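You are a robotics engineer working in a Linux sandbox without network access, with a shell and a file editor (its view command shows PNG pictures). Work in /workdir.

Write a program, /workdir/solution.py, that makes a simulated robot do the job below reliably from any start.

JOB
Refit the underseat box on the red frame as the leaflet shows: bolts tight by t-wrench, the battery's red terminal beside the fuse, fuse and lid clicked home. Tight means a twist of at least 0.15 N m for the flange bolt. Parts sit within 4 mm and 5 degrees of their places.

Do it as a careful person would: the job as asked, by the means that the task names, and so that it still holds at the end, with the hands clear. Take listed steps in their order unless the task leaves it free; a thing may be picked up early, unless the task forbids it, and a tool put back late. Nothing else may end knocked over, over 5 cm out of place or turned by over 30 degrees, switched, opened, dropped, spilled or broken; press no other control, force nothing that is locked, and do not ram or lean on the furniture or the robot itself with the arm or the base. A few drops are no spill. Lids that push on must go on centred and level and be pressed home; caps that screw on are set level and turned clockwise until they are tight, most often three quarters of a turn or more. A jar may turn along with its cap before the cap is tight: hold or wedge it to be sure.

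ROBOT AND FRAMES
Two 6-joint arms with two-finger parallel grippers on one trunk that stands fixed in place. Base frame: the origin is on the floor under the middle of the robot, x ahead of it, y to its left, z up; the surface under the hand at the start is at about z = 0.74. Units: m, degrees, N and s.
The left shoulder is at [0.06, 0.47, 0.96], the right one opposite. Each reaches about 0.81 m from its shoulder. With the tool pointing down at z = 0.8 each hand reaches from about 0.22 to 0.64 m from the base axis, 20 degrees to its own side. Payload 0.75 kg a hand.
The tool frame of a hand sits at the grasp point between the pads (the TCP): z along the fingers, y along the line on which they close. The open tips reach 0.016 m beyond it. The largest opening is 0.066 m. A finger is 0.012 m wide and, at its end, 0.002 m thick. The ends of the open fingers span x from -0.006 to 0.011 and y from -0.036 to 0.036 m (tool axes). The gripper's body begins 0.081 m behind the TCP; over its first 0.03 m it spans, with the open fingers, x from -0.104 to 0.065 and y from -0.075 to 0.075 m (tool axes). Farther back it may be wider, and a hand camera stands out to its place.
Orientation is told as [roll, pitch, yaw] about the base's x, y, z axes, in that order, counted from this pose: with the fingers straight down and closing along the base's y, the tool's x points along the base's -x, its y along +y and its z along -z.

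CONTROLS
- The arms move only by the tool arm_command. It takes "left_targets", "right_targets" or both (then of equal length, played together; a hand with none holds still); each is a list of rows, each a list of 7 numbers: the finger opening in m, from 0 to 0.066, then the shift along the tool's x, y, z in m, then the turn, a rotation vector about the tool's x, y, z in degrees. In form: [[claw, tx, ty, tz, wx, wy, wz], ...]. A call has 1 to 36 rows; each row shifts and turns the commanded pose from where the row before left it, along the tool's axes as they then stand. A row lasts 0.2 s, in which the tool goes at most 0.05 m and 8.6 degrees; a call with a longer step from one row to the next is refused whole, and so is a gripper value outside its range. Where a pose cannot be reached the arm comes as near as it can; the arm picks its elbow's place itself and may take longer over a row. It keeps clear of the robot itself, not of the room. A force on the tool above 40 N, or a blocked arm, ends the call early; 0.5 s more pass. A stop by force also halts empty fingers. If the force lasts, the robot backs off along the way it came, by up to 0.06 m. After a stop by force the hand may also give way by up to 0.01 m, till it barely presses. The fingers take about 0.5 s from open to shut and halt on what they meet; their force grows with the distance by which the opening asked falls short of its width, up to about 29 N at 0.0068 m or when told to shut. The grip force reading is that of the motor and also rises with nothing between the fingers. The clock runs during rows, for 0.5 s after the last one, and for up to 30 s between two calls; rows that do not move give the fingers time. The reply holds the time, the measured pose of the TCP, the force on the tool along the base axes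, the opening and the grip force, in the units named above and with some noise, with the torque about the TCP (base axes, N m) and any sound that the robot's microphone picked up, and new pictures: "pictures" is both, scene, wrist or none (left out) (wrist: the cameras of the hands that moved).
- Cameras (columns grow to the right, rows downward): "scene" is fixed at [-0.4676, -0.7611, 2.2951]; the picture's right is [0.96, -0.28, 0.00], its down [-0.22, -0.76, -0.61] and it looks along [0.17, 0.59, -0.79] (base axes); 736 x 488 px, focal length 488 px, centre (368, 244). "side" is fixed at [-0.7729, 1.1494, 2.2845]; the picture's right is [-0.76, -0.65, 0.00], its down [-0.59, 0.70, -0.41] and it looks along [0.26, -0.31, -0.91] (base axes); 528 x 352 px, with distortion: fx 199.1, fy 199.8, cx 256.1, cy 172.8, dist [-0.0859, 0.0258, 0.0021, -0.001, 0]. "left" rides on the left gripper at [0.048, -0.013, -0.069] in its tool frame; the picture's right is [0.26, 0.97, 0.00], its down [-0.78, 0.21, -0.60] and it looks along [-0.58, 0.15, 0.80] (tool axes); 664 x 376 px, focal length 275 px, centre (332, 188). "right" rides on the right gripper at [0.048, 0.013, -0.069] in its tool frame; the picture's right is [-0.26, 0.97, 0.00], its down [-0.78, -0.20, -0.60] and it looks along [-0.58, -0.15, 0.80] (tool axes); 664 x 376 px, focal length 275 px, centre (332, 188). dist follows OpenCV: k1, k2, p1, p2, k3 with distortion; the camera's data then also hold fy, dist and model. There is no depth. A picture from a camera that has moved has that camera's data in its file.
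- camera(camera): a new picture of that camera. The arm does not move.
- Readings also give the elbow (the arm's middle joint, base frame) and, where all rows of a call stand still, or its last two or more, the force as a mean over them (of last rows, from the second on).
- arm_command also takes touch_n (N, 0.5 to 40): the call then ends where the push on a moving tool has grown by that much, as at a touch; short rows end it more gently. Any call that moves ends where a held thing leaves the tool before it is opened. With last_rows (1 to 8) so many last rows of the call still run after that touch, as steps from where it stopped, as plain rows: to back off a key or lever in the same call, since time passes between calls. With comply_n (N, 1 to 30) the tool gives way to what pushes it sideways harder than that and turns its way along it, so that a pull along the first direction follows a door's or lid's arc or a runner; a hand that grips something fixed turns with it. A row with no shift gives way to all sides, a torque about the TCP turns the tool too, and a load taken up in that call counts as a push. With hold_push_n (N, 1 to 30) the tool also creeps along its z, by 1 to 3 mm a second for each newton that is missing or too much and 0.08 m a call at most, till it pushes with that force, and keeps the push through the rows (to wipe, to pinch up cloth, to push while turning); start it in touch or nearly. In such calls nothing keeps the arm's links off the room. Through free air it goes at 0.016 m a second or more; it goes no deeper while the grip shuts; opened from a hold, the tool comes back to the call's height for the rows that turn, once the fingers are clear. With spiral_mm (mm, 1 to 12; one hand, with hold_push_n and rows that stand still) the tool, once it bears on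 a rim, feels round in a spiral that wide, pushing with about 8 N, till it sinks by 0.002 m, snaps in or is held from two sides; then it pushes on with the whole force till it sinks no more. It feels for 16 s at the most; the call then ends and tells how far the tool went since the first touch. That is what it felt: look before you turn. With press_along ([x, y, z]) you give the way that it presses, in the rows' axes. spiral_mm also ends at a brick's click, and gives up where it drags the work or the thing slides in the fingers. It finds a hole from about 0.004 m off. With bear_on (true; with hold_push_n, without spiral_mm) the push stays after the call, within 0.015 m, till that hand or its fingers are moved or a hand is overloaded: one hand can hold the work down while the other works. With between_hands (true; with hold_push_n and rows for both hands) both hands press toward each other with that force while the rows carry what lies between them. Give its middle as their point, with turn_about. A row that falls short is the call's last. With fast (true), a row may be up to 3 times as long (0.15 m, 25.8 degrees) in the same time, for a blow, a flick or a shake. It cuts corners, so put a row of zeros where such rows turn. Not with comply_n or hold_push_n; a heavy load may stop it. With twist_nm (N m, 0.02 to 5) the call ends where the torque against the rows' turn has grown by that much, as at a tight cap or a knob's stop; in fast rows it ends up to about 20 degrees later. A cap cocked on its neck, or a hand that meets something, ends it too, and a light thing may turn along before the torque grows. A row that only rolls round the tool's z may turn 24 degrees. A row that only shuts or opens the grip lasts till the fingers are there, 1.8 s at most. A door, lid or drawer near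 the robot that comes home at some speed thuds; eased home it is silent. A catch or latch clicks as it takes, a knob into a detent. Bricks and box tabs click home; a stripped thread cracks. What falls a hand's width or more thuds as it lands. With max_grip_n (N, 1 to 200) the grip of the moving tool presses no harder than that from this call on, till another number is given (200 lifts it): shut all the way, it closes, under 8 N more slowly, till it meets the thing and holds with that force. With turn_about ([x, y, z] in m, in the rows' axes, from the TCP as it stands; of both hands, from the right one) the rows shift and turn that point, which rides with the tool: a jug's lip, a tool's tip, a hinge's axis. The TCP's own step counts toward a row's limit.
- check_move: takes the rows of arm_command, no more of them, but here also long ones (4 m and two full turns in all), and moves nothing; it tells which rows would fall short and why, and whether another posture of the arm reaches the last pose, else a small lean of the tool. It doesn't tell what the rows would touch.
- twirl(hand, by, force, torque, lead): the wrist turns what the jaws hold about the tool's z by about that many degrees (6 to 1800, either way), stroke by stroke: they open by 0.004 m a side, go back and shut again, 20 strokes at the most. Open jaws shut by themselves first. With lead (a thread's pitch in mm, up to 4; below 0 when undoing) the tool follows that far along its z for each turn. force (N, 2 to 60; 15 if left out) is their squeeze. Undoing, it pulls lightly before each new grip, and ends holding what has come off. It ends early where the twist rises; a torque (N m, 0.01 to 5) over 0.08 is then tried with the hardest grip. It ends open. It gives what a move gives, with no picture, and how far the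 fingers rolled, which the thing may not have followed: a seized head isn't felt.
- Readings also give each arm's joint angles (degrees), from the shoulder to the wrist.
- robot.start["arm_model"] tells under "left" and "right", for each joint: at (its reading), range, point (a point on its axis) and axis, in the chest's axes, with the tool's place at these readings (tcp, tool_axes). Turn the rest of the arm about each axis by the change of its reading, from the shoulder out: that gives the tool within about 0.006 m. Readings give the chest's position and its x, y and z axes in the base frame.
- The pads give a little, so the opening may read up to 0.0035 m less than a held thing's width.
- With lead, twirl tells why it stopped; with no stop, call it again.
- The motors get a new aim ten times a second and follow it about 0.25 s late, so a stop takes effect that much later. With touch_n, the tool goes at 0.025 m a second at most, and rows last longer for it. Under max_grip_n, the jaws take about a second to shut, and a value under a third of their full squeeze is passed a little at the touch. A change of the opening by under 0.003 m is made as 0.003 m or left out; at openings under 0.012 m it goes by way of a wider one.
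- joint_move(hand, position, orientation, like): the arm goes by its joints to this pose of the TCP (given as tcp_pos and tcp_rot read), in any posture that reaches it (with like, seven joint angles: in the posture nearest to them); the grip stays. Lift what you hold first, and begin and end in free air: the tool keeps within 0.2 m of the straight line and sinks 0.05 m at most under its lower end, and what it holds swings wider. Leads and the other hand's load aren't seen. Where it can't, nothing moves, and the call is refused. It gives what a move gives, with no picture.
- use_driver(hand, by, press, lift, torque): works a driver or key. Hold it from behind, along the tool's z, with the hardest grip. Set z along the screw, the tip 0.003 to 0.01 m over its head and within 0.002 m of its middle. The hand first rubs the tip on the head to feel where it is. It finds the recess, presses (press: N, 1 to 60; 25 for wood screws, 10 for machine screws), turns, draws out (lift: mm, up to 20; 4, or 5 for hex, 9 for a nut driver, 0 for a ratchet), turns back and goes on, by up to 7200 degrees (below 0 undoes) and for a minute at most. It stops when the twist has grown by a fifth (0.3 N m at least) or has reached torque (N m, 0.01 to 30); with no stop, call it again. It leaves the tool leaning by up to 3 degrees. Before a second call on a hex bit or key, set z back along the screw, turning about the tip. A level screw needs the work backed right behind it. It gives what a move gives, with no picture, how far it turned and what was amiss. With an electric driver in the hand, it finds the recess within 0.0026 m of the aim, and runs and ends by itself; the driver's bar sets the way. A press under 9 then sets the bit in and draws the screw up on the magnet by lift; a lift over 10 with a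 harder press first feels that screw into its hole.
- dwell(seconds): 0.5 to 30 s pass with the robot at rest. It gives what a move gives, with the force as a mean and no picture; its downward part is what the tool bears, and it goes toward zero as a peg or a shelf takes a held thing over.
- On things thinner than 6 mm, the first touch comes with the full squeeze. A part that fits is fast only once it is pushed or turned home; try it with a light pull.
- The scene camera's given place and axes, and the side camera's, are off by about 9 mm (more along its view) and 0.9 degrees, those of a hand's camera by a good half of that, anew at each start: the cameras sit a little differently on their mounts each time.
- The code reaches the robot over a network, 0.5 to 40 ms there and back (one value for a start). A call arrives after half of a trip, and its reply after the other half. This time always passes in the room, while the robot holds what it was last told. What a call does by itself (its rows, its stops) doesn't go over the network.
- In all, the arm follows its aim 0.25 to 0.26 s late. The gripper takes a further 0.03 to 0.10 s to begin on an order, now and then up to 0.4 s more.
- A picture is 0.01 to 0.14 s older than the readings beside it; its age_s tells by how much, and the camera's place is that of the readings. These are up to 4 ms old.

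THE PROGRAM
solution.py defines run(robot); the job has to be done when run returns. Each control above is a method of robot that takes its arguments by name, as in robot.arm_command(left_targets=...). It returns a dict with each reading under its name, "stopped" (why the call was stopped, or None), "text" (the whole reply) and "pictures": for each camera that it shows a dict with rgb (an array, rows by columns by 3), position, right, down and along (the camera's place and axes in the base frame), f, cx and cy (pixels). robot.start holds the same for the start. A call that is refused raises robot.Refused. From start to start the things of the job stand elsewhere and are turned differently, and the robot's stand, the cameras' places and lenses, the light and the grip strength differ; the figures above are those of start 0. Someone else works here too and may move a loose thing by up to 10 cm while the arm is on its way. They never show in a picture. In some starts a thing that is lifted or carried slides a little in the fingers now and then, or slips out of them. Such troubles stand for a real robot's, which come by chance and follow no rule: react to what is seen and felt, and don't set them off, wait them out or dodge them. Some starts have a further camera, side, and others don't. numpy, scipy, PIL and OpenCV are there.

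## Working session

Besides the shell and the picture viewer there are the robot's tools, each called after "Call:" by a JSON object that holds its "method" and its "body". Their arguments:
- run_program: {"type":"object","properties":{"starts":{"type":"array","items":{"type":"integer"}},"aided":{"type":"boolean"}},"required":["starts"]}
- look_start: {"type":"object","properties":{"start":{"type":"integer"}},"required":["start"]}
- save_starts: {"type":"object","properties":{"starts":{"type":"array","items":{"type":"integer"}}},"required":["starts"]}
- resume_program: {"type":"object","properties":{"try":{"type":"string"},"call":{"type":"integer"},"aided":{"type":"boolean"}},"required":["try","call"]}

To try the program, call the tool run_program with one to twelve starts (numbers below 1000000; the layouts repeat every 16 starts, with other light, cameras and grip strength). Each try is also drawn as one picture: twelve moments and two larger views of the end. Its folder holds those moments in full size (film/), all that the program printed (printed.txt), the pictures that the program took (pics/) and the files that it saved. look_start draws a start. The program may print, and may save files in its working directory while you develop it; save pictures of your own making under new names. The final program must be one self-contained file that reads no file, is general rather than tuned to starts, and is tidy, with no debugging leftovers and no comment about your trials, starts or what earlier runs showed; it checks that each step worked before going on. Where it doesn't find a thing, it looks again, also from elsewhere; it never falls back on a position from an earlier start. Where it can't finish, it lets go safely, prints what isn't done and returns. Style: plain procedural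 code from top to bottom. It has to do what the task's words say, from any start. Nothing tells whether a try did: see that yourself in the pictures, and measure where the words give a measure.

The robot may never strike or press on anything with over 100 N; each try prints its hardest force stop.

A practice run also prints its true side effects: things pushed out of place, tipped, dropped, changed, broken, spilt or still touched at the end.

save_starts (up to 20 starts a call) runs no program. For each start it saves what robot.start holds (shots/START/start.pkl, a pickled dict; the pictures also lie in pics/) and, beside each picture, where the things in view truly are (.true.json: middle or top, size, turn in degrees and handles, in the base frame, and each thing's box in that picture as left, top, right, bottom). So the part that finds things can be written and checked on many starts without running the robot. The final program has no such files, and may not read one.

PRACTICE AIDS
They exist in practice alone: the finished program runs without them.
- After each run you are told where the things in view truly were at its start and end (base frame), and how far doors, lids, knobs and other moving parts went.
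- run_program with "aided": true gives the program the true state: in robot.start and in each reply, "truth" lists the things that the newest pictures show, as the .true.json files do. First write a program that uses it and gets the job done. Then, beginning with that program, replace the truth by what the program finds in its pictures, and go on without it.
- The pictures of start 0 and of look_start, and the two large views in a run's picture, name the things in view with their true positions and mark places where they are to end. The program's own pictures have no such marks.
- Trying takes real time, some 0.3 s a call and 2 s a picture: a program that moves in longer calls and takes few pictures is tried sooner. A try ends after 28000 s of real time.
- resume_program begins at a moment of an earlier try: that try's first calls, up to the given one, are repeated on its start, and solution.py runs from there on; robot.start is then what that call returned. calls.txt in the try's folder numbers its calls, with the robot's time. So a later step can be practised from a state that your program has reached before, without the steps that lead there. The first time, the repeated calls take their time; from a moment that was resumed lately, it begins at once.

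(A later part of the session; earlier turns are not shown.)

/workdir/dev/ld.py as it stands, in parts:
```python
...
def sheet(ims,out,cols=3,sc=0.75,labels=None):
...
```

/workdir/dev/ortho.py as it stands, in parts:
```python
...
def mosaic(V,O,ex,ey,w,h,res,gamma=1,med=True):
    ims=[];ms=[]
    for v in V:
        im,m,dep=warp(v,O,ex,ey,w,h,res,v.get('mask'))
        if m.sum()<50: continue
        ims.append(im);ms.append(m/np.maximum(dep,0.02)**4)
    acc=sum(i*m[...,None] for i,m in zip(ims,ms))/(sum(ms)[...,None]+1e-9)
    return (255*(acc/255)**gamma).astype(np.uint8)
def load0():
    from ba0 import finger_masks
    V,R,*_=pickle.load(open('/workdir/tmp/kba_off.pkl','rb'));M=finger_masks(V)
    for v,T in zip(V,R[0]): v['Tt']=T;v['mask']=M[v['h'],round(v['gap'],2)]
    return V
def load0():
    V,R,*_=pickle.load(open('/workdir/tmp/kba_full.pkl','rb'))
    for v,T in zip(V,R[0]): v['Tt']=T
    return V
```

```bash
cd /workdir; cat dev/ld.py; cat dev/truth.py
```

```text
import pickle,sys,numpy as np
sys.path.insert(0,'/workdir/dev')
from kin import *
np.set_printoptions(precision=4,suppress=True,linewidth=200)
def views(run):
    L=pickle.load(open(f'/workdir/runs/{run}/log.pkl','rb'))
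    V=[];last=None
    for i,(n,kw,e,cmd) in enumerate(L):
        if 't' in e: last=e
        for h,p in e.get('pictures',{}).items():
            if h in('left','right'):
                V.append(dict(h=h,rgb=p['rgb'],T=cam_pose(p),q=q_of(last,h),tcp=pose(rmat(last[h+'_tcp_rot']),last[h+'_tcp_pos']),gap=last[h+'_finger_gap'],call=i,cmd=cmd[h],age=p['age_s'],truth=e.get('truth'),last=last))
    return V
def sheet(ims,out,cols=3,sc=0.75,labels=None):
    import cv2
    ims=[cv2.resize(np.ascontiguousarray(i),None,fx=sc,fy=sc,interpolation=cv2.INTER_AREA if sc<1 else cv2.INTER_CUBIC) for i in ims]
    h=max(i.shape[0] for i in ims);w=max(i.shape[1] for i in ims)
    M=np.zeros((h*((len(ims)+cols-1)//cols),w*cols,3),np.uint8)
    for j,i in enumerate(ims):
        if i.ndim==2: i=np.dstack([i]*3)
        i=i.copy()
        if labels is not None: cv2.putText(i,str(labels[j]),(3,14),0,0.5,(255,255,0),1)
        M[(j//cols)*h:(j//cols)*h+i.shape[0],(j%cols)*w:(j%cols)*w+i.shape[1]]=i
    cv2.imwrite(out,M[:,:,::-1])
import json,glob,numpy as np
def truth(s):
    out={}
    for f in glob.glob(f'/workdir/shots/{s}/pics/*.true.json'):
        for t in json.load(open(f))['things']: out[(t['name'],tuple(t['centre']))]=t
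    return list(out.values())
W=[(.395,.54),(.445,.39),(.445,.39),(.395,.54),(.445,.44),(.495,.49),(.445,.49),(.395,.44),(.345,.49),(.295,.39),(.345,.39),(.395,.44),(.445,.54),(.395,.54),(.395,.34),(.395,.44)]
if __name__=='__main__':
    for s in range(16):
        T=truth(s);print(s,W[s])
        for n in('underseat box','slim battery','battery lid','fuse block','flange bolt'):
            print('    ',n,[(t['centre'],t['yaw'],t['tilt']) for t in T if t['name']==n])
```

View /workdir/start0/pics/000_scene.png

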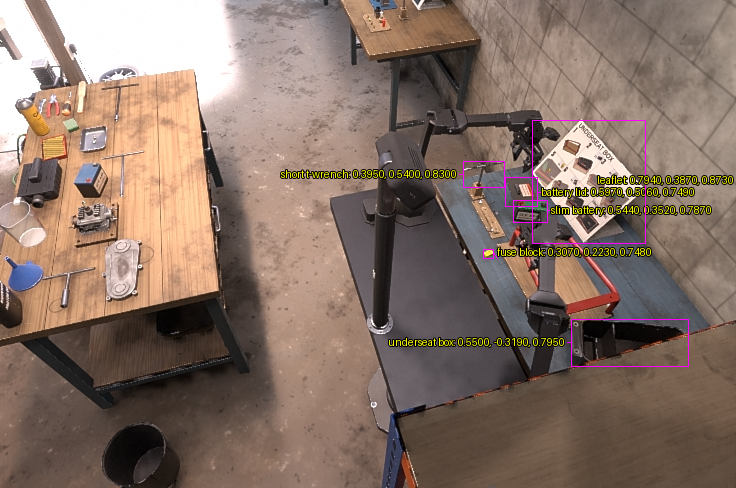

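```bash
cd /workdir && cat dev/e4.py; cat dev/ortho.py; cat dev/edgefit.py; cat dev/kba.py; cat dev/cal0.py; ls runs; ls runs/013; python dev/truth.py; python -c "
import json
print(json.dumps(json.load(open('shots/0/pics/000_scene.true.json')))[:3500])"
```

```text
def run(robot):
    init(robot)
    rng=np.random.default_rng(3)
    np.set_printoptions(suppress=True,linewidth=200)
    try:
        for h in HANDS: resync(h)
        go('right',pose(rmat([0,0,0]),[0.35,-0.45,1.08]))
        h='left';s=1;k=0
        while k<16:
            T=pose(rz(rng.uniform(-80,30)*s)@ry(-rng.uniform(0,70))@DOWN@rz(rng.uniform(-90,90)),[rng.uniform(.35,.6),s*rng.uniform(.1,.42),rng.uniform(0.98,1.0)])
            q=solve(h,T,margin=10)
            if q is None or abs(q[3])>100 or q[4]<15 or q[2]<28: continue
            if min(fk(h,t)[2,3] for t in arc(h,ARM[h]['q'],q))<0.97: continue
            k+=1
            goq(h,q);print(' far',(miss(h)*1000).round(1),ARM[h]['bias'].round(2));learn(h,0.25)
            line(h,shift([0,0,-0.02])@T,step=0.006);learn(h,0.15)
            settle(h,0.0004,8,verbose=True)
            q=ARM[h]['q']+[0,0.5,0,0,0,0]
            follow(h,[q]);print(' J2 only',(miss(h)*1000).round(1))
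    finally: dump()
from ld import *
import cv2
from ba0 import K,project,on_plane,triang,rays
def warp(v,O,ex,ey,w,h,res,mask=None):
    "image of plane with centre O; ex = picture right, ey = picture down"
    W,H=int(w/res),int(h/res);T=v['Tt']
    A=np.c_[np.array(ex)*res,np.array(ey)*res,np.array(O)-np.array(ex)*res*(W-1)/2-np.array(ey)*res*(H-1)/2-T[:3,3]]
    Hm=K@T[:3,:3].T@A
    im=cv2.warpPerspective(v['rgb'],Hm,(W,H),flags=cv2.INTER_CUBIC|cv2.WARP_INVERSE_MAP)
    m=cv2.warpPerspective(np.ones(v['rgb'].shape[:2],np.uint8) if mask is None else (1-mask).astype(np.uint8),Hm,(W,H),flags=cv2.INTER_NEAREST|cv2.WARP_INVERSE_MAP)
    uu,vv=np.meshgrid(np.arange(W),np.arange(H));dep=Hm[2,0]*uu+Hm[2,1]*vv+Hm[2,2]
    m[dep<0.02]=0
    return im,m,dep
def grid(im,res,step=0.01,c=(0,0),sg=(1,1)):
    im=im.copy();H,W=im.shape[:2]
    for ax,N in((0,W),(1,H)):
        for k in range(-200,200):
            u=int(round((k*step-c[ax])*sg[ax]/res+(N-1)/2))
            if not 0<=u<N: continue
            if ax==0: cv2.line(im,(u,0),(u,6),(0,255,255),1);cv2.line(im,(u,H-6),(u,H),(0,255,255),1)
            else: cv2.line(im,(0,u),(6,u),(0,255,255),1);cv2.line(im,(W-6,u),(W,u),(0,255,255),1)
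            if k%2==0: cv2.putText(im,str(int(round(k*step*1000))),(u-10,18) if ax==0 else (8,u+4),0,0.35,(0,255,255),1)
    for i in range(-200,200):
        u=int(round((i*step-c[0])*sg[0]/res+(W-1)/2))
        if not 0<=u<W: continue
        for j in range(-200,200):
            w=int(round((j*step-c[1])*sg[1]/res+(H-1)/2))
            if 0<=w<H: im[w,u]=(0,255,0)
    return im
def mosaic(V,O,ex,ey,w,h,res,gamma=1,med=True):
    ims=[];ms=[]
    for v in V:
        im,m,dep=warp(v,O,ex,ey,w,h,res,v.get('mask'))
        if m.sum()<50: continue
        ims.append(im);ms.append(m/np.maximum(dep,0.02)**4)
    acc=sum(i*m[...,None] for i,m in zip(ims,ms))/(sum(ms)[...,None]+1e-9)
    return (255*(acc/255)**gamma).astype(np.uint8)
def load0():
    from ba0 import finger_masks
    V,R,*_=pickle.load(open('/workdir/tmp/kba_off.pkl','rb'));M=finger_masks(V)
    for v,T in zip(V,R[0]): v['Tt']=T;v['mask']=M[v['h'],round(v['gap'],2)]
    return V
def load0():
    V,R,*_=pickle.load(open('/workdir/tmp/kba_full.pkl','rb'))
    for v,T in zip(V,R[0]): v['Tt']=T
    return V
from ortho import *
from scipy.optimize import least_squares
from scipy.ndimage import map_coordinates
def rect(x0,x1,y0,y1,z): return [((x0,y0,z),(x1,y0,z)),((x1,y0,z),(x1,y1,z)),((x1,y1,z),(x0,y1,z)),((x0,y1,z),(x0,y0,z))]
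def poly(P,closed=True): return list(zip(P,list(P[1:])+([P[0]] if closed else [])))
def circle(x,y,z,r,n=12):
    k=r/np.cos(np.pi/n)**0.667
    return poly([(x+k*np.cos(a),y+k*np.sin(a),z) for a in np.arange(n)*2*np.pi/n])
def draw(v,segs,T,sc=2,col=(0,255,0),gamma=0.6,margin=20):
    S=np.array(segs,float).reshape(-1,3)/1000@T[:3,:3].T+T[:3,3]
    uv=project(v['Tt'],S)
    lo=np.clip(uv.min(0)-margin,0,[600,320]).astype(int);hi=np.clip(uv.max(0)+margin,lo+40,[664,376]).astype(int)
    im=(255*(v['rgb'][lo[1]:hi[1],lo[0]:hi[0]]/255)**gamma).astype(np.uint8)
    if sc>20: sc=sc/max(hi-lo)
    im=cv2.resize(im,None,fx=sc,fy=sc,interpolation=cv2.INTER_CUBIC)
    for a,b in ((uv-lo+0.5)*sc-0.5).reshape(-1,2,2):
        n=int(min(np.linalg.norm(b-a)/4+2,500))
        for t in np.linspace(0,1,n):
            p=(a+(b-a)*t).round().astype(int)
            if 0<=p[0]<im.shape[1] and 0<=p[1]<im.shape[0]: im[p[1],p[0]]=col
    return im
def fit(V,fn,x0,ranges=(4,3,2,1.5),step=4,prior=0.02,ming=0.03,maxd=0.45):
    "fn(x)-> (segs in mm, T)"
    x=np.array(x0,float)
    G=[np.log(cv2.GaussianBlur(v['rgb'].astype(np.float32),(0,0),0.6)+15) for v in V]
    def pts(x,idx,t):
        segs,T=fn(x);S=np.array(segs,float)/1000@T[:3,:3].T+T[:3,3]
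        return S[idx,0]*(1-t[:,None])+S[idx,1]*t[:,None],S[idx,1]-S[idx,0]
    segs,T=fn(x);Ls=np.linalg.norm(np.diff(np.array(segs,float),axis=1)[:,0],axis=1)
    ns=np.maximum(1,(Ls/step).round().astype(int));idx=np.repeat(np.arange(len(ns)),ns);t=np.concatenate([(np.arange(n)+0.5)/n*0.8+0.1 for n in ns])
    for rg in ranges:
        P,D=pts(x,idx,t);obs=[]
        for v,g in zip(V,G):
            Tc=v['Tt'];dep=(P-Tc[:3,3])@Tc[:3,2]
            uv=project(Tc,P);d=project(Tc,P+D*0.01)-uv;n=np.c_[-d[:,1],d[:,0]]/np.linalg.norm(d,axis=1,keepdims=True)
            ok=(dep>0.04)&(dep<maxd)&(uv[:,0]>6)&(uv[:,0]<657)&(uv[:,1]>6)&(uv[:,1]<369)
            k=np.where(ok)[0];k=k[v['mask'][uv[k,1].astype(int),uv[k,0].astype(int)]==0]
            if len(k)<3: continue
            s=np.arange(-rg-0.5,rg+0.51,0.25);tg=np.c_[n[k,1],-n[k,0]]
            pr=0
            for o in(-1,0,1):
                q=uv[k,None]+n[k,None]*s[None,:,None]+tg[:,None]*o
                pr=pr+np.stack([map_coordinates(g[...,c],[q[...,1],q[...,0]],order=1) for c in range(3)],-1)/3
            gr=np.linalg.norm(pr[:,4:]-pr[:,:-4],axis=2)/3**.5;b=gr.argmax(1);m=gr.max(1)
            good=(m>ming)&(b>0)&(b<gr.shape[1]-1)
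            obs.append((Tc,k[good],n[k[good]],(uv[k]+n[k]*s[b+2][:,None])[good]))
        def res(y):
            P,_=pts(y,idx,t)
            return np.concatenate([((project(Tc,P[k])-u)*n).sum(1) for Tc,k,n,u in obs]+[(y-x0)*prior])
        r=least_squares(res,x,loss='cauchy',f_scale=max(0.5,rg/4),max_nfev=15);x=r.x
    print('n',len(r.fun),'med',np.median(abs(r.fun)).round(2))
    return x
def best(V,P,n=6,tilt=(0,90),h=None,mg=20):
    o=[]
    for i,v in enumerate(V):
        T=v['Tt'];d=np.array(P)-T[:3,3];dep=d@T[:3,2]
        uv=project(T,P)[0]
        tl=np.degrees(np.arccos(-d[2]/np.linalg.norm(d)))
        if dep>0.03 and mg<uv[0]<664-mg and mg<uv[1]<376-mg and v['mask'][int(uv[1]),int(uv[0])]==0 and tilt[0]<=tl<=tilt[1] and h in(None,v['h']): o.append((dep,i))
    return [i for d,i in sorted(o)[:n]]
def vline(x,y,z0,z1): return [((x,y,z0),(x,y,z1))]
def boxw(x0,x1,y0,y1,z0,z1): return rect(x0,x1,y0,y1,z1)+rect(x0,x1,y0,y1,z0)+sum([vline(x,y,z0,z1) for x in(x0,x1) for y in(y0,y1)],[])
from ld import *
import scipy.sparse as sp, cv2
def ex(v): return pose(Rot.from_rotvec(np.radians(v[3:])).as_matrix(),v[:3]/1000)
def chain(h,q):
    R=rz(q[0]);ax=[Z,R[:,1]];pt=[SH[h],SH[h]]
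    R=R@ry(q[1]);p=SH[h]+R@UP;ax.append(R[:,1]);pt.append(p)
    R=R@ry(q[2]);w=p+R[:,2]*FORE;ax.append(R[:,2]);pt.append(w)
    R=R@rz(q[3]);ax.append(R[:,1]);pt.append(w)
    R=R@ry(q[4]);ax.append(R[:,2]);pt.append(w)
    R=R@rz(q[5])
    return np.array(ax),np.array(pt),R,p,w
def grav(h,q):
    ax,pt,R,el,w=chain(h,q)
    ms=[(0.8,SH[h]+0.7*(el-SH[h]),1),(0.35,el+0.35*(w-el),2),(0.45,el+0.85*(w-el),3),(0.85,w+R@np.array([0.0,0,0.07]),5)]
    return np.array([sum(ax[j]@np.cross(c-pt[j],[0,0,-9.81*m]) for m,c,k in ms if k>=j) for j in range(6)])
NP=48
def model(v,x):
    x=x.reshape(-1,6);h=v['h'];q=v['qs']
    return pose(np.eye(3),SH[h])@ex(x[1])@pose(np.eye(3),-SH[h])@fk(h,q+x[2]+x[3]*v['g']+x[4]*v['s']+x[5]*v['f1']+x[6]*v['f2']+x[7]*v['f3'])@ex(x[0])@v['M0']
def dT(A,B): return np.r_[(A-B)[:3,3],Rot.from_matrix(A[:3,:3]@B[:3,:3].T).as_rotvec()]
def kba(V,Ts,P,oi,oj,uv,flat,sig,isig,sp_=0.0005,sr=np.radians(0.1),iters=8,th=None):
    n=len(Ts);m=len(P);Ts=[t.copy() for t in Ts];P=P.copy()
    hi=np.array([v['h']=='right' for v in V]).astype(int)
    th=np.zeros((2,NP)) if th is None else th.copy();kk=np.zeros((2,4));N=6*n+8+2*NP
    for it in range(iters):
        Rs=np.array([t[:3,:3] for t in Ts])[oi];cs=np.array([t[:3,3] for t in Ts])[oi];k=kk[hi[oi]]
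        d=P[oj]-cs;p=np.einsum('nij,ni->nj',Rs,d);xy=p[:,:2]/p[:,2:];r2=(xy**2).sum(1,keepdims=True)
        F=275.4
        r=xy*(F+k[:,:1]+F*k[:,3:]*r2)+[331.5,187.5]+k[:,1:3]-uv
        e=np.linalg.norm(r,axis=1);w=1/np.sqrt(1+(e/0.7)**2)/0.4
        Jp=np.zeros((len(r),2,3));Jp[:,0,0]=Jp[:,1,1]=F/p[:,2];Jp[:,:,2]=-F*xy/p[:,2:]
        JP=np.einsum('nak,nik->nai',Jp,Rs);Jr=np.cross(JP,d[:,None,:])
        Jk=np.zeros((len(r),2,4));Jk[:,:,0]=xy;Jk[:,0,1]=1;Jk[:,1,2]=1;Jk[:,:,3]=F*xy*r2
        rows=np.repeat(np.arange(2*len(r)),13)
        cols=np.repeat(np.c_[6*oi[:,None]+np.arange(6),6*n+4*hi[oi][:,None]+np.arange(4),N+3*oj[:,None]+np.arange(3)],2,axis=0).ravel()
        J=sp.csr_matrix(((np.concatenate([-JP,Jr,Jk,JP],2)*w[:,None,None]).ravel(),(rows,cols)),shape=(2*len(r),N+3*m))
        dz=P[:,2]-0.74;wz=flat/0.0005**2/(1+(dz/max(0.001,0.01*0.5**it))**2)
        pw=np.full((m,3),1e3);pw[:,2]+=wz;gz=np.zeros((m,3));gz[:,2]=wz*dz
        H=(J.T@J+sp.diags(np.r_[np.zeros(N),pw.ravel()])).tocsc();g=J.T@(r*w[:,None]).ravel()+np.r_[np.zeros(N),gz.ravel()]
        B=H[N:,N:].tobsr((3,3));Bi=sp.bsr_matrix((np.linalg.inv(B.data),B.indices,B.indptr),shape=B.shape).tocsr()
        W=H[:N,N:];WB=W@Bi
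        Sx=(H[:N,:N]-WB@W.T).toarray();gx=g[:N]-WB@g[N:]
        wv=np.r_[[1/sp_]*3,[1/sr]*3];dev=[]
        for i,v in enumerate(V):
            x=th[hi[i]];M=model(v,x);A=np.zeros((6,N));A[:,6*i:6*i+6]=np.eye(6);o=6*n+8+NP*hi[i]
            for a in np.where(sig>0)[0]:
                y=x.copy();y[a]+=0.01;A[:,o+a]=-dT(model(v,y),M)/0.01
            rr=dT(Ts[i],M);dev.append(rr);A*=wv[:,None];Sx+=A.T@A;gx+=A.T@(rr*wv)
        s=np.maximum(np.r_[isig,isig,sig,sig],1e-6);ii=np.arange(6*n,N)
        Sx[ii,ii]+=1/s**2;gx[ii]+=np.r_[kk.ravel(),th.ravel()]/s**2
        dx=-np.linalg.solve(Sx,gx);dP=-Bi@(g[N:]+W.T@dx)
        for i in range(n):
            Ts[i][:3,3]+=dx[6*i:6*i+3];Ts[i][:3,:3]=Rot.from_rotvec(dx[6*i+3:6*i+6]).as_matrix()@Ts[i][:3,:3]
        P+=dP.reshape(-1,3);kk+=dx[6*n:6*n+8].reshape(2,4);th+=dx[6*n+8:].reshape(2,NP)
    dev=np.array(dev);sd=np.sqrt(np.diag(np.linalg.inv(Sx)))[6*n+8:].reshape(2,-1,6)
    for a in (0,1):
        if (hi==a).any(): print(' dev mm',(dev[hi==a,:3].std(0)*1000).round(2),'deg',np.degrees(dev[hi==a,3:].std(0)).round(3),'intr',kk[a])
    print(' med',np.median(e).round(3),'flat',np.median(np.abs(P[flat>0,2]-0.74)).round(5))
    return Ts,P,th,kk,dev,sd
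def prep(V):
    M0={}
    for h in('left','right'):
        Ms=[inv(v['tcp'])@v['T'] for v in V if v['h']==h]
        if Ms: M0[h]=pose(Rot.from_matrix([m[:3,:3] for m in Ms]).mean().as_matrix(),np.mean([m[:3,3] for m in Ms],0))
    for v in V:
        h=v['h'];v['M0']=M0[h];v['qs']=ik(h,v['T']@inv(M0[h]),v['q'],-5);v['g']=grav(h,v['qs'])
        v['s']=np.clip((v['qs']-ik(h,v['cmd'],v['q'],-5))/0.3,-1,1);v['f1']=np.tanh(v['g']/0.03)
        v['f2']=np.sin(np.radians(v['qs']));v['f3']=np.cos(np.radians(v['qs']))
def blue(V,P,oi,oj,uv):
    sc=np.zeros(len(P));n=np.zeros(len(P))
    for i,v in enumerate(V):
        im=cv2.GaussianBlur(v['rgb'].astype(np.float32),(0,0),1.5)
        b=cv2.erode(((im[...,2]-im[...,0])/(im.sum(2)+10)),np.ones((9,9)))
        s=oi==i;u=uv[s].round().astype(int);np.add.at(sc,oj[s],b[u[:,1],u[:,0]]>0.0);np.add.at(n,oj[s],1)
    return (sc>0.6*n)*1.0
if __name__=='__main__':
    V,(Ts,P,oi,oj,uv,e,cnt)=pickle.load(open('/workdir/tmp/ba_004_start0.pkl','rb'))
    ok=e<2;oi,oj,uv=oi[ok],oj[ok],uv[ok]
    prep(V);flat=blue(V,P,oi,oj,uv);print(flat.sum())
    def sg(**k):
        d=dict(m=[5,5,5,.7,.7,.7],b=[0]*6,o=[1]*6,g=[0]*6,s=[0]*6,f1=[0]*6,f2=[0]*6,f3=[0]*6);d.update(k);return np.ravel(list(d.values())).astype(float)
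    for name,sig,isig in [('off',sg(),[0]*4),('grav',sg(g=[1]*6),[0]*4),('grav+intr',sg(g=[1]*6),[3,3,3,.02]),('grav+intr+base',sg(g=[1]*6,b=[3,3,3,.5,.5,.5]),[3,3,3,.02]),('grav+intr+s+f1',sg(g=[1]*6,s=[.3]*6,f1=[.3]*6),[3,3,3,.02])]:
        print(name)
        R=kba(V,Ts,P,oi,oj,uv,flat,sig,np.array(isig,float))
        use=sig.reshape(-1,6).any(1)
        print(np.c_[R[2][0].reshape(-1,6)[use],R[2][1].reshape(-1,6)[use]].round(2))
        pickle.dump((V,R,oi,oj,uv,flat),open(f'/workdir/tmp/kba_{name}.pkl','wb'))
import sys;sys.path.insert(0,'/workdir/dev')
from edgefit import *
exec(open('/workdir/dev/mot1.py').read())
V=load0();out={}
for h in HANDS:
    W=[v for v in V if v['h']==h]
    def mk(x): return shift(SH[h])@ex(x[:6])@shift(-SH[h]),x[6:12],ex(x[12:])@W[0]['M0']
    def res(x):
        B,o,M=mk(x);r=[]
        for v in W:
            T=B@fk(h,v['qs']+o)@M;r+=[(T-v['Tt'])[:3,3]/0.0004,rvec(T[:3,:3]@v['Tt'][:3,:3].T)/0.08]
        return np.r_[np.concatenate(r),x/np.r_[1,1,1,.3,.3,.01,[1.5]*6,5,5,5,.5,.5,.4]]
    r=least_squares(res,np.zeros(18),loss='soft_l1');print(h,r.x.round(2),np.median(abs(r.fun)))
    out[h]=mk(r.x);print(W[0]['M0'],MOUNT0[h])
pickle.dump(out,open('/workdir/tmp/cal0.pkl','wb'))
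open('/workdir/dev/c0.py','w').write('CAL0='+repr({h:[a.tolist() for a in out[h]] for h in out})+'''
def cal0():
    for h in HANDS: ARM[h]['base'],ARM[h]['offs'],ARM[h]['mount']=[np.array(a) for a in CAL0[h]]
''')
U=views('004_start0');ims=[]
for h in HANDS:
    for v in [u for u in U if u['h']==h][1:4]:
        g=v['gap'];v['Tt']=out[h][2];print(h,g)
        for s in(-1,1):
            im,_,_=warp(v,[0,s*g/2,0],[1,0,0],[0,0,1],0.04,0.05,0.0002)
            im=(255*(im/255)**0.45).astype(np.uint8)
            ims.append(grid(im,0.0002,0.005))
sheet(ims,'/workdir/tmp/a.png',6,1.0)
002_start1
003_start0
004_start0
005_start0
006_start0
007_start0
008_start0
009_start0
010_start0
011_start0
012_start0
013_start0
0 (0.395, 0.54)
     underseat box [([0.55, -0.319, 0.795], -29.0, 0)]
     slim battery [([0.544, 0.352, 0.787], -114.0, 0)]
     battery lid [([0.597, 0.506, 0.749], 169.0, 0)]
     fuse block [([0.307, 0.223, 0.748], -166.0, 87)]
     flange bolt [([0.442, 0.474, 0.747], -140.0, 106), ([0.388, 0.484, 0.755], -108.0, 100), ([0.429, 0.415, 0.747], 37.0, 106)]
1 (0.445, 0.39)
     underseat box [([0.561, -0.474, 0.795], -5.0, 0)]
     slim battery [([0.625, 0.154, 0.787], 74.0, 0)]
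     battery lid [([0.589, 0.307, 0.749], -94.0, 0)]
     fuse block [([0.472, 0.202, 0.753], 7.0, 96)]
     flange bolt [([0.354, 0.322, 0.747], 143.0, 106), ([0.394, 0.195, 0.749], -175.0, 180), ([0.341, 0.216, 0.747], 139.0, 106), ([0.375, 0.156, 0.747], 147.0, 106)]
2 (0.445, 0.39)
     underseat box [([0.626, -0.512, 0.795], 30.0, 0)]
     slim battery [([0.647, 0.164, 0.787], -49.0, 0)]
     battery lid [([0.574, 0.292, 0.749], -92.0, 0)]
     fuse block [([0.352, 0.134, 0.748], -7.0, 87)]
     flange bolt [([0.389, 0.214, 0.746], -146.0, 65), ([0.359, 0.253, 0.747], 128.0, 106), ([0.475, 0.179, 0.747], -126.0, 106), ([0.387, 0.081, 0.747], -46.0, 106)]
3 (0.395, 0.54)
     underseat box [([0.541, -0.334, 0.795], 166.0, 0)]
     slim battery [([0.627, 0.317, 0.787], -84.0, 0)]
     battery lid [([0.575, 0.446, 0.749], -97.0, 0)]
     fuse block [([0.497, 0.318, 0.748], 175.0, 87)]
     flange bolt [([0.454, 0.346, 0.747], -49.0, 106)]
4 (0.445, 0.44)
     underseat box [([0.699, -0.452, 0.795], -178.0, 0)]
     slim battery [([0.663, 0.227, 0.787], -80.0, 0)]
     battery lid [([0.633, 0.342, 0.749], -94.0, 0)]
     fuse block [([0.352, -0.098, 0.748], -123.0, 87)]
     flange bolt [([0.409, 0.264, 0.755], 166.0, 107), ([0.483, 0.251, 0.747], -37.0, 100), ([0.384, 0.184, 0.747], 22.0, 106)]
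5 (0.495, 0.49)
     underseat box [([0.514, -0.381, 0.795], -94.0, 0)]
     slim battery [([0.719, 0.259, 0.787], -122.0, 0)]
     battery lid [([0.651, 0.385, 0.749], -93.0, 0)]
     fuse block [([0.381, 0.125, 0.748], 139.0, 87)]
     flange bolt [([0.482, 0.405, 0.755], 114.0, 100), ([0.531, 0.334, 0.747], -146.0, 106), ([0.401, 0.307, 0.747], 124.0, 106), ([0.452, 0.215, 0.747], -144.0, 106)]
6 (0.445, 0.49)
     underseat box [([0.494, -0.441, 0.795], 26.0, 0)]
     slim battery [([0.635, 0.254, 0.787], -92.0, 0)]
     battery lid [([0.625, 0.407, 0.749], 93.0, 0)]
     fuse block [([0.501, 0.393, 0.748], -92.0, 87)]
     flange bolt [([0.433, 0.433, 0.755], -62.0, 100), ([0.388, 0.273, 0.749], 158.0, 180), ([0.482, 0.327, 0.747], 84.0, 106), ([0.487, 0.235, 0.747], -132.0, 106)]
7 (0.395, 0.44)
     underseat box [([0.606, -0.415, 0.795], -7.0, 0)]
     slim battery [([0.605, 0.231, 0.787], -91.0, 0)]
     battery lid [([0.617, 0.357, 0.749], -1.0, 0)]
     fuse block [([0.424, 0.314, 0.753], 0.0, 106)]
     flange bolt [([0.369, 0.386, 0.755], 167.0, 106), ([0.322, 0.339, 0.747], 51.0, 106), ([0.431, 0.241, 0.747], 139.0, 106), ([0.523, 0.297, 0.747], 129.0, 106)]
8 (0.345, 0.49)
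     underseat box [([0.5, -0.385, 0.795], -77.0, 0)]
     slim battery [([0.521, 0.267, 0.787], -153.0, 0)]
     battery lid [([0.546, 0.447, 0.749], 146.0, 0)]
     fuse block [([0.419, 0.27, 0.748], 106.0, 87)]
     flange bolt [([0.414, 0.345, 0.747], 56.0, 106)]
9 (0.295, 0.39)
     underseat box [([0.579, -0.433, 0.795], -178.0, 0)]
     slim battery [([0.536, 0.149, 0.787], -97.0, 0)]
     battery lid [([0.445, 0.286, 0.749], -90.0, 0)]
     fuse block [([0.465, 0.394, 0.748], 80.0, 87)]
     flange bolt [([0.321, 0.325, 0.75], 29.0, 175), ([0.331, 0.22, 0.746], -38.0, 65), ([0.418, 0.211, 0.747], 86.0, 106), ([0.309, 0.125, 0.747], -130.0, 106)]
10 (0.345, 0.39)
     underseat box [([0.521, -0.479, 0.795], -136.0, 0)]
     slim battery [([0.514, 0.165, 0.787], -18.0, 0)]
     battery lid [([0.56, 0.34, 0.749], 72.0, 0)]
     fuse block [([0.405, 0.282, 0.748], -127.0, 87)]
     flange bolt [([0.399, 0.213, 0.747], 168.0, 101), ([0.363, 0.265, 0.755], -104.0, 100), ([0.412, 0.188, 0.747], 164.0, 100), ([0.298, 0.242, 0.749], 158.0, 177)]
11 (0.395, 0.44)
     underseat box [([0.428, -0.434, 0.795], 88.0, 0)]
     slim battery [([0.635, 0.206, 0.787], 61.0, 0)]
     battery lid [([0.583, 0.337, 0.749], -90.0, 0)]
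     fuse block [([0.307, 0.36, 0.748], -142.0, 87)]
     flange bolt [([0.427, 0.347, 0.746], -48.0, 65), ([0.36, 0.284, 0.755], -17.0, 100), ([0.461, 0.221, 0.747], -127.0, 106), ([0.46, 0.188, 0.747], 104.0, 106)]
12 (0.445, 0.54)
     underseat box [([0.598, -0.349, 0.795], 161.0, 0)]
     slim battery [([0.55, 0.326, 0.787], -111.0, 0)]
     battery lid [([0.586, 0.446, 0.749], -92.0, 0)]
     fuse block [([0.693, 0.316, 0.748], -48.0, 87)]
     flange bolt [([0.457, 0.403, 0.755], 93.0, 100), ([0.363, 0.358, 0.747], 162.0, 106), ([0.394, 0.39, 0.747], -129.0, 99), ([0.356, 0.312, 0.747], -118.0, 106)]
13 (0.395, 0.54)
     underseat box [([0.468, -0.344, 0.795], -19.0, 0)]
     slim battery [([0.606, 0.329, 0.787], -71.0, 0)]
     battery lid [([0.597, 0.517, 0.749], 160.0, 0)]
     fuse block [([0.518, 0.188, 0.758], 119.0, 87)]
     flange bolt [([0.403, 0.461, 0.755], 101.0, 100), ([0.423, 0.368, 0.749], -1.0, 180), ([0.493, 0.35, 0.747], -136.0, 106), ([0.397, 0.283, 0.747], -118.0, 106)]
14 (0.395, 0.34)
     underseat box [([0.531, -0.471, 0.795], -7.0, 0)]
     slim battery [([0.639, 0.103, 0.787], 13.0, 0)]
     battery lid [([0.61, 0.293, 0.749], 139.0, 0)]
     fuse block [([0.318, 0.099, 0.748], 106.0, 87)]
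     flange bolt [([0.432, 0.277, 0.747], 115.0, 100), ([0.438, 0.132, 0.746], 65.0, 65), ([0.517, 0.166, 0.747], 52.0, 106), ([0.389, 0.081, 0.747], 78.0, 100)]
15 (0.395, 0.44)
     underseat box [([0.527, -0.423, 0.795], 178.0, 0)]
     slim battery [([0.595, 0.213, 0.787], 94.0, 0)]
     battery lid [([0.605, 0.358, 0.749], -81.0, 0)]
     fuse block [([0.285, 0.104, 0.748], 148.0, 87)]
     flange bolt [([0.327, 0.301, 0.747], 118.0, 106), ([0.456, 0.285, 0.746], -167.0, 64), ([0.442, 0.234, 0.747], 55.0, 106), ([0.489, 0.187, 0.747], 36.0, 106)]
{"time_s": 0.0, "things": [{"name": "underseat box", "centre": [0.55, -0.319, 0.795], "size": [0.393, 0.23, 0.11], "yaw": -29.0, "tilt": 0, "foot_top_z": [0.74, 0.85], "box": [571, 319, 688, 366]}, {"name": "slim battery", "centre": [0.544, 0.352, 0.787], "size": [0.039, 0.113, 0.094], "yaw": -114.0, "tilt": 0, "foot_top_z": [0.74, 0.834], "box": [513, 200, 547, 222]}, {"name": "flange bolt", "centre": [0.442, 0.474, 0.747], "size": [0.014, 0.014, 0.019], "yaw": -140.0, "tilt": 106, "foot_top_z": [0.735, 0.759]}, {"name": "flange bolt", "centre": [0.388, 0.484, 0.755], "size": [0.014, 0.014, 0.019], "yaw": -108.0, "tilt": 100, "foot_top_z": [0.747, 0.764]}, {"name": "flange bolt", "centre": [0.429, 0.415, 0.747], "size": [0.014, 0.014, 0.019], "yaw": 37.0, "tilt": 106, "foot_top_z": [0.735, 0.759]}, {"name": "fuse block", "centre": [0.307, 0.223, 0.748], "size": [0.016, 0.022, 0.034], "yaw": -166.0, "tilt": 87, "foot_top_z": [0.739, 0.757], "box": [483, 249, 493, 258]}, {"name": "battery lid", "centre": [0.597, 0.506, 0.749], "size": [0.106, 0.174, 0.019], "yaw": 169.0, "tilt": 0, "foot_top_z": [0.74, 0.759], "box": [505, 177, 537, 206]}, {"name": "short t-wrench", "centre": [0.395, 0.54, 0.83], "size": [0.18, 0.017, 0.165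], "yaw": 0.0, "tilt": 0, "foot_top_z": [0.748, 0.913], "box": [463, 161, 504, 187]}, {"name": "leaflet", "centre": [0.794, 0.387, 0.873], "size": [0.42, 0.193, 0.265], "yaw": -88.0, "tilt": 0, "foot_top_z": [0.74, 1.005], "box": [532, 120, 645, 243]}]}ls: cannot access 'runs/013': No such file or directory
```

```bash
cd /workdir && export OMP_NUM_THREADS=1 OPENBLAS_NUM_THREADS=1; ls tmp; cd dev; python -c "
from ortho import *
V=load0();print(len(V))
im=mosaic(V,[0.5,0.2,0.745],[0,-1,0],[-1,0,0],0.9,0.5,0.0006,gamma=0.7)
cv2.imwrite('/workdir/tmp/a.png',im[:,:,::-1])
sheet([v['rgb'] for v in V[::max(1,len(V)//12)]][:12],'/workdir/tmp/b.png',3,0.75)
"
```

```text
Tbox0.pkl
a.png
b.png
ba_004_start0.pkl
ba_all0.pkl
cal0.pkl
fr.pkl
kba_full.pkl
kba_grav+intr+base.pkl
kba_grav+intr+s+f1.pkl
kba_grav+intr.pkl
kba_grav.pkl
kba_off.pkl
m_left_0.png
m_left_12.png
m_left_6.png
m_right_0.png
m_right_12.png
m_right_6.png
m_scene_0.png
m_scene_12.png
m_scene_6.png
m_side_0.png
m_side_12.png
m_side_6.png
153
```

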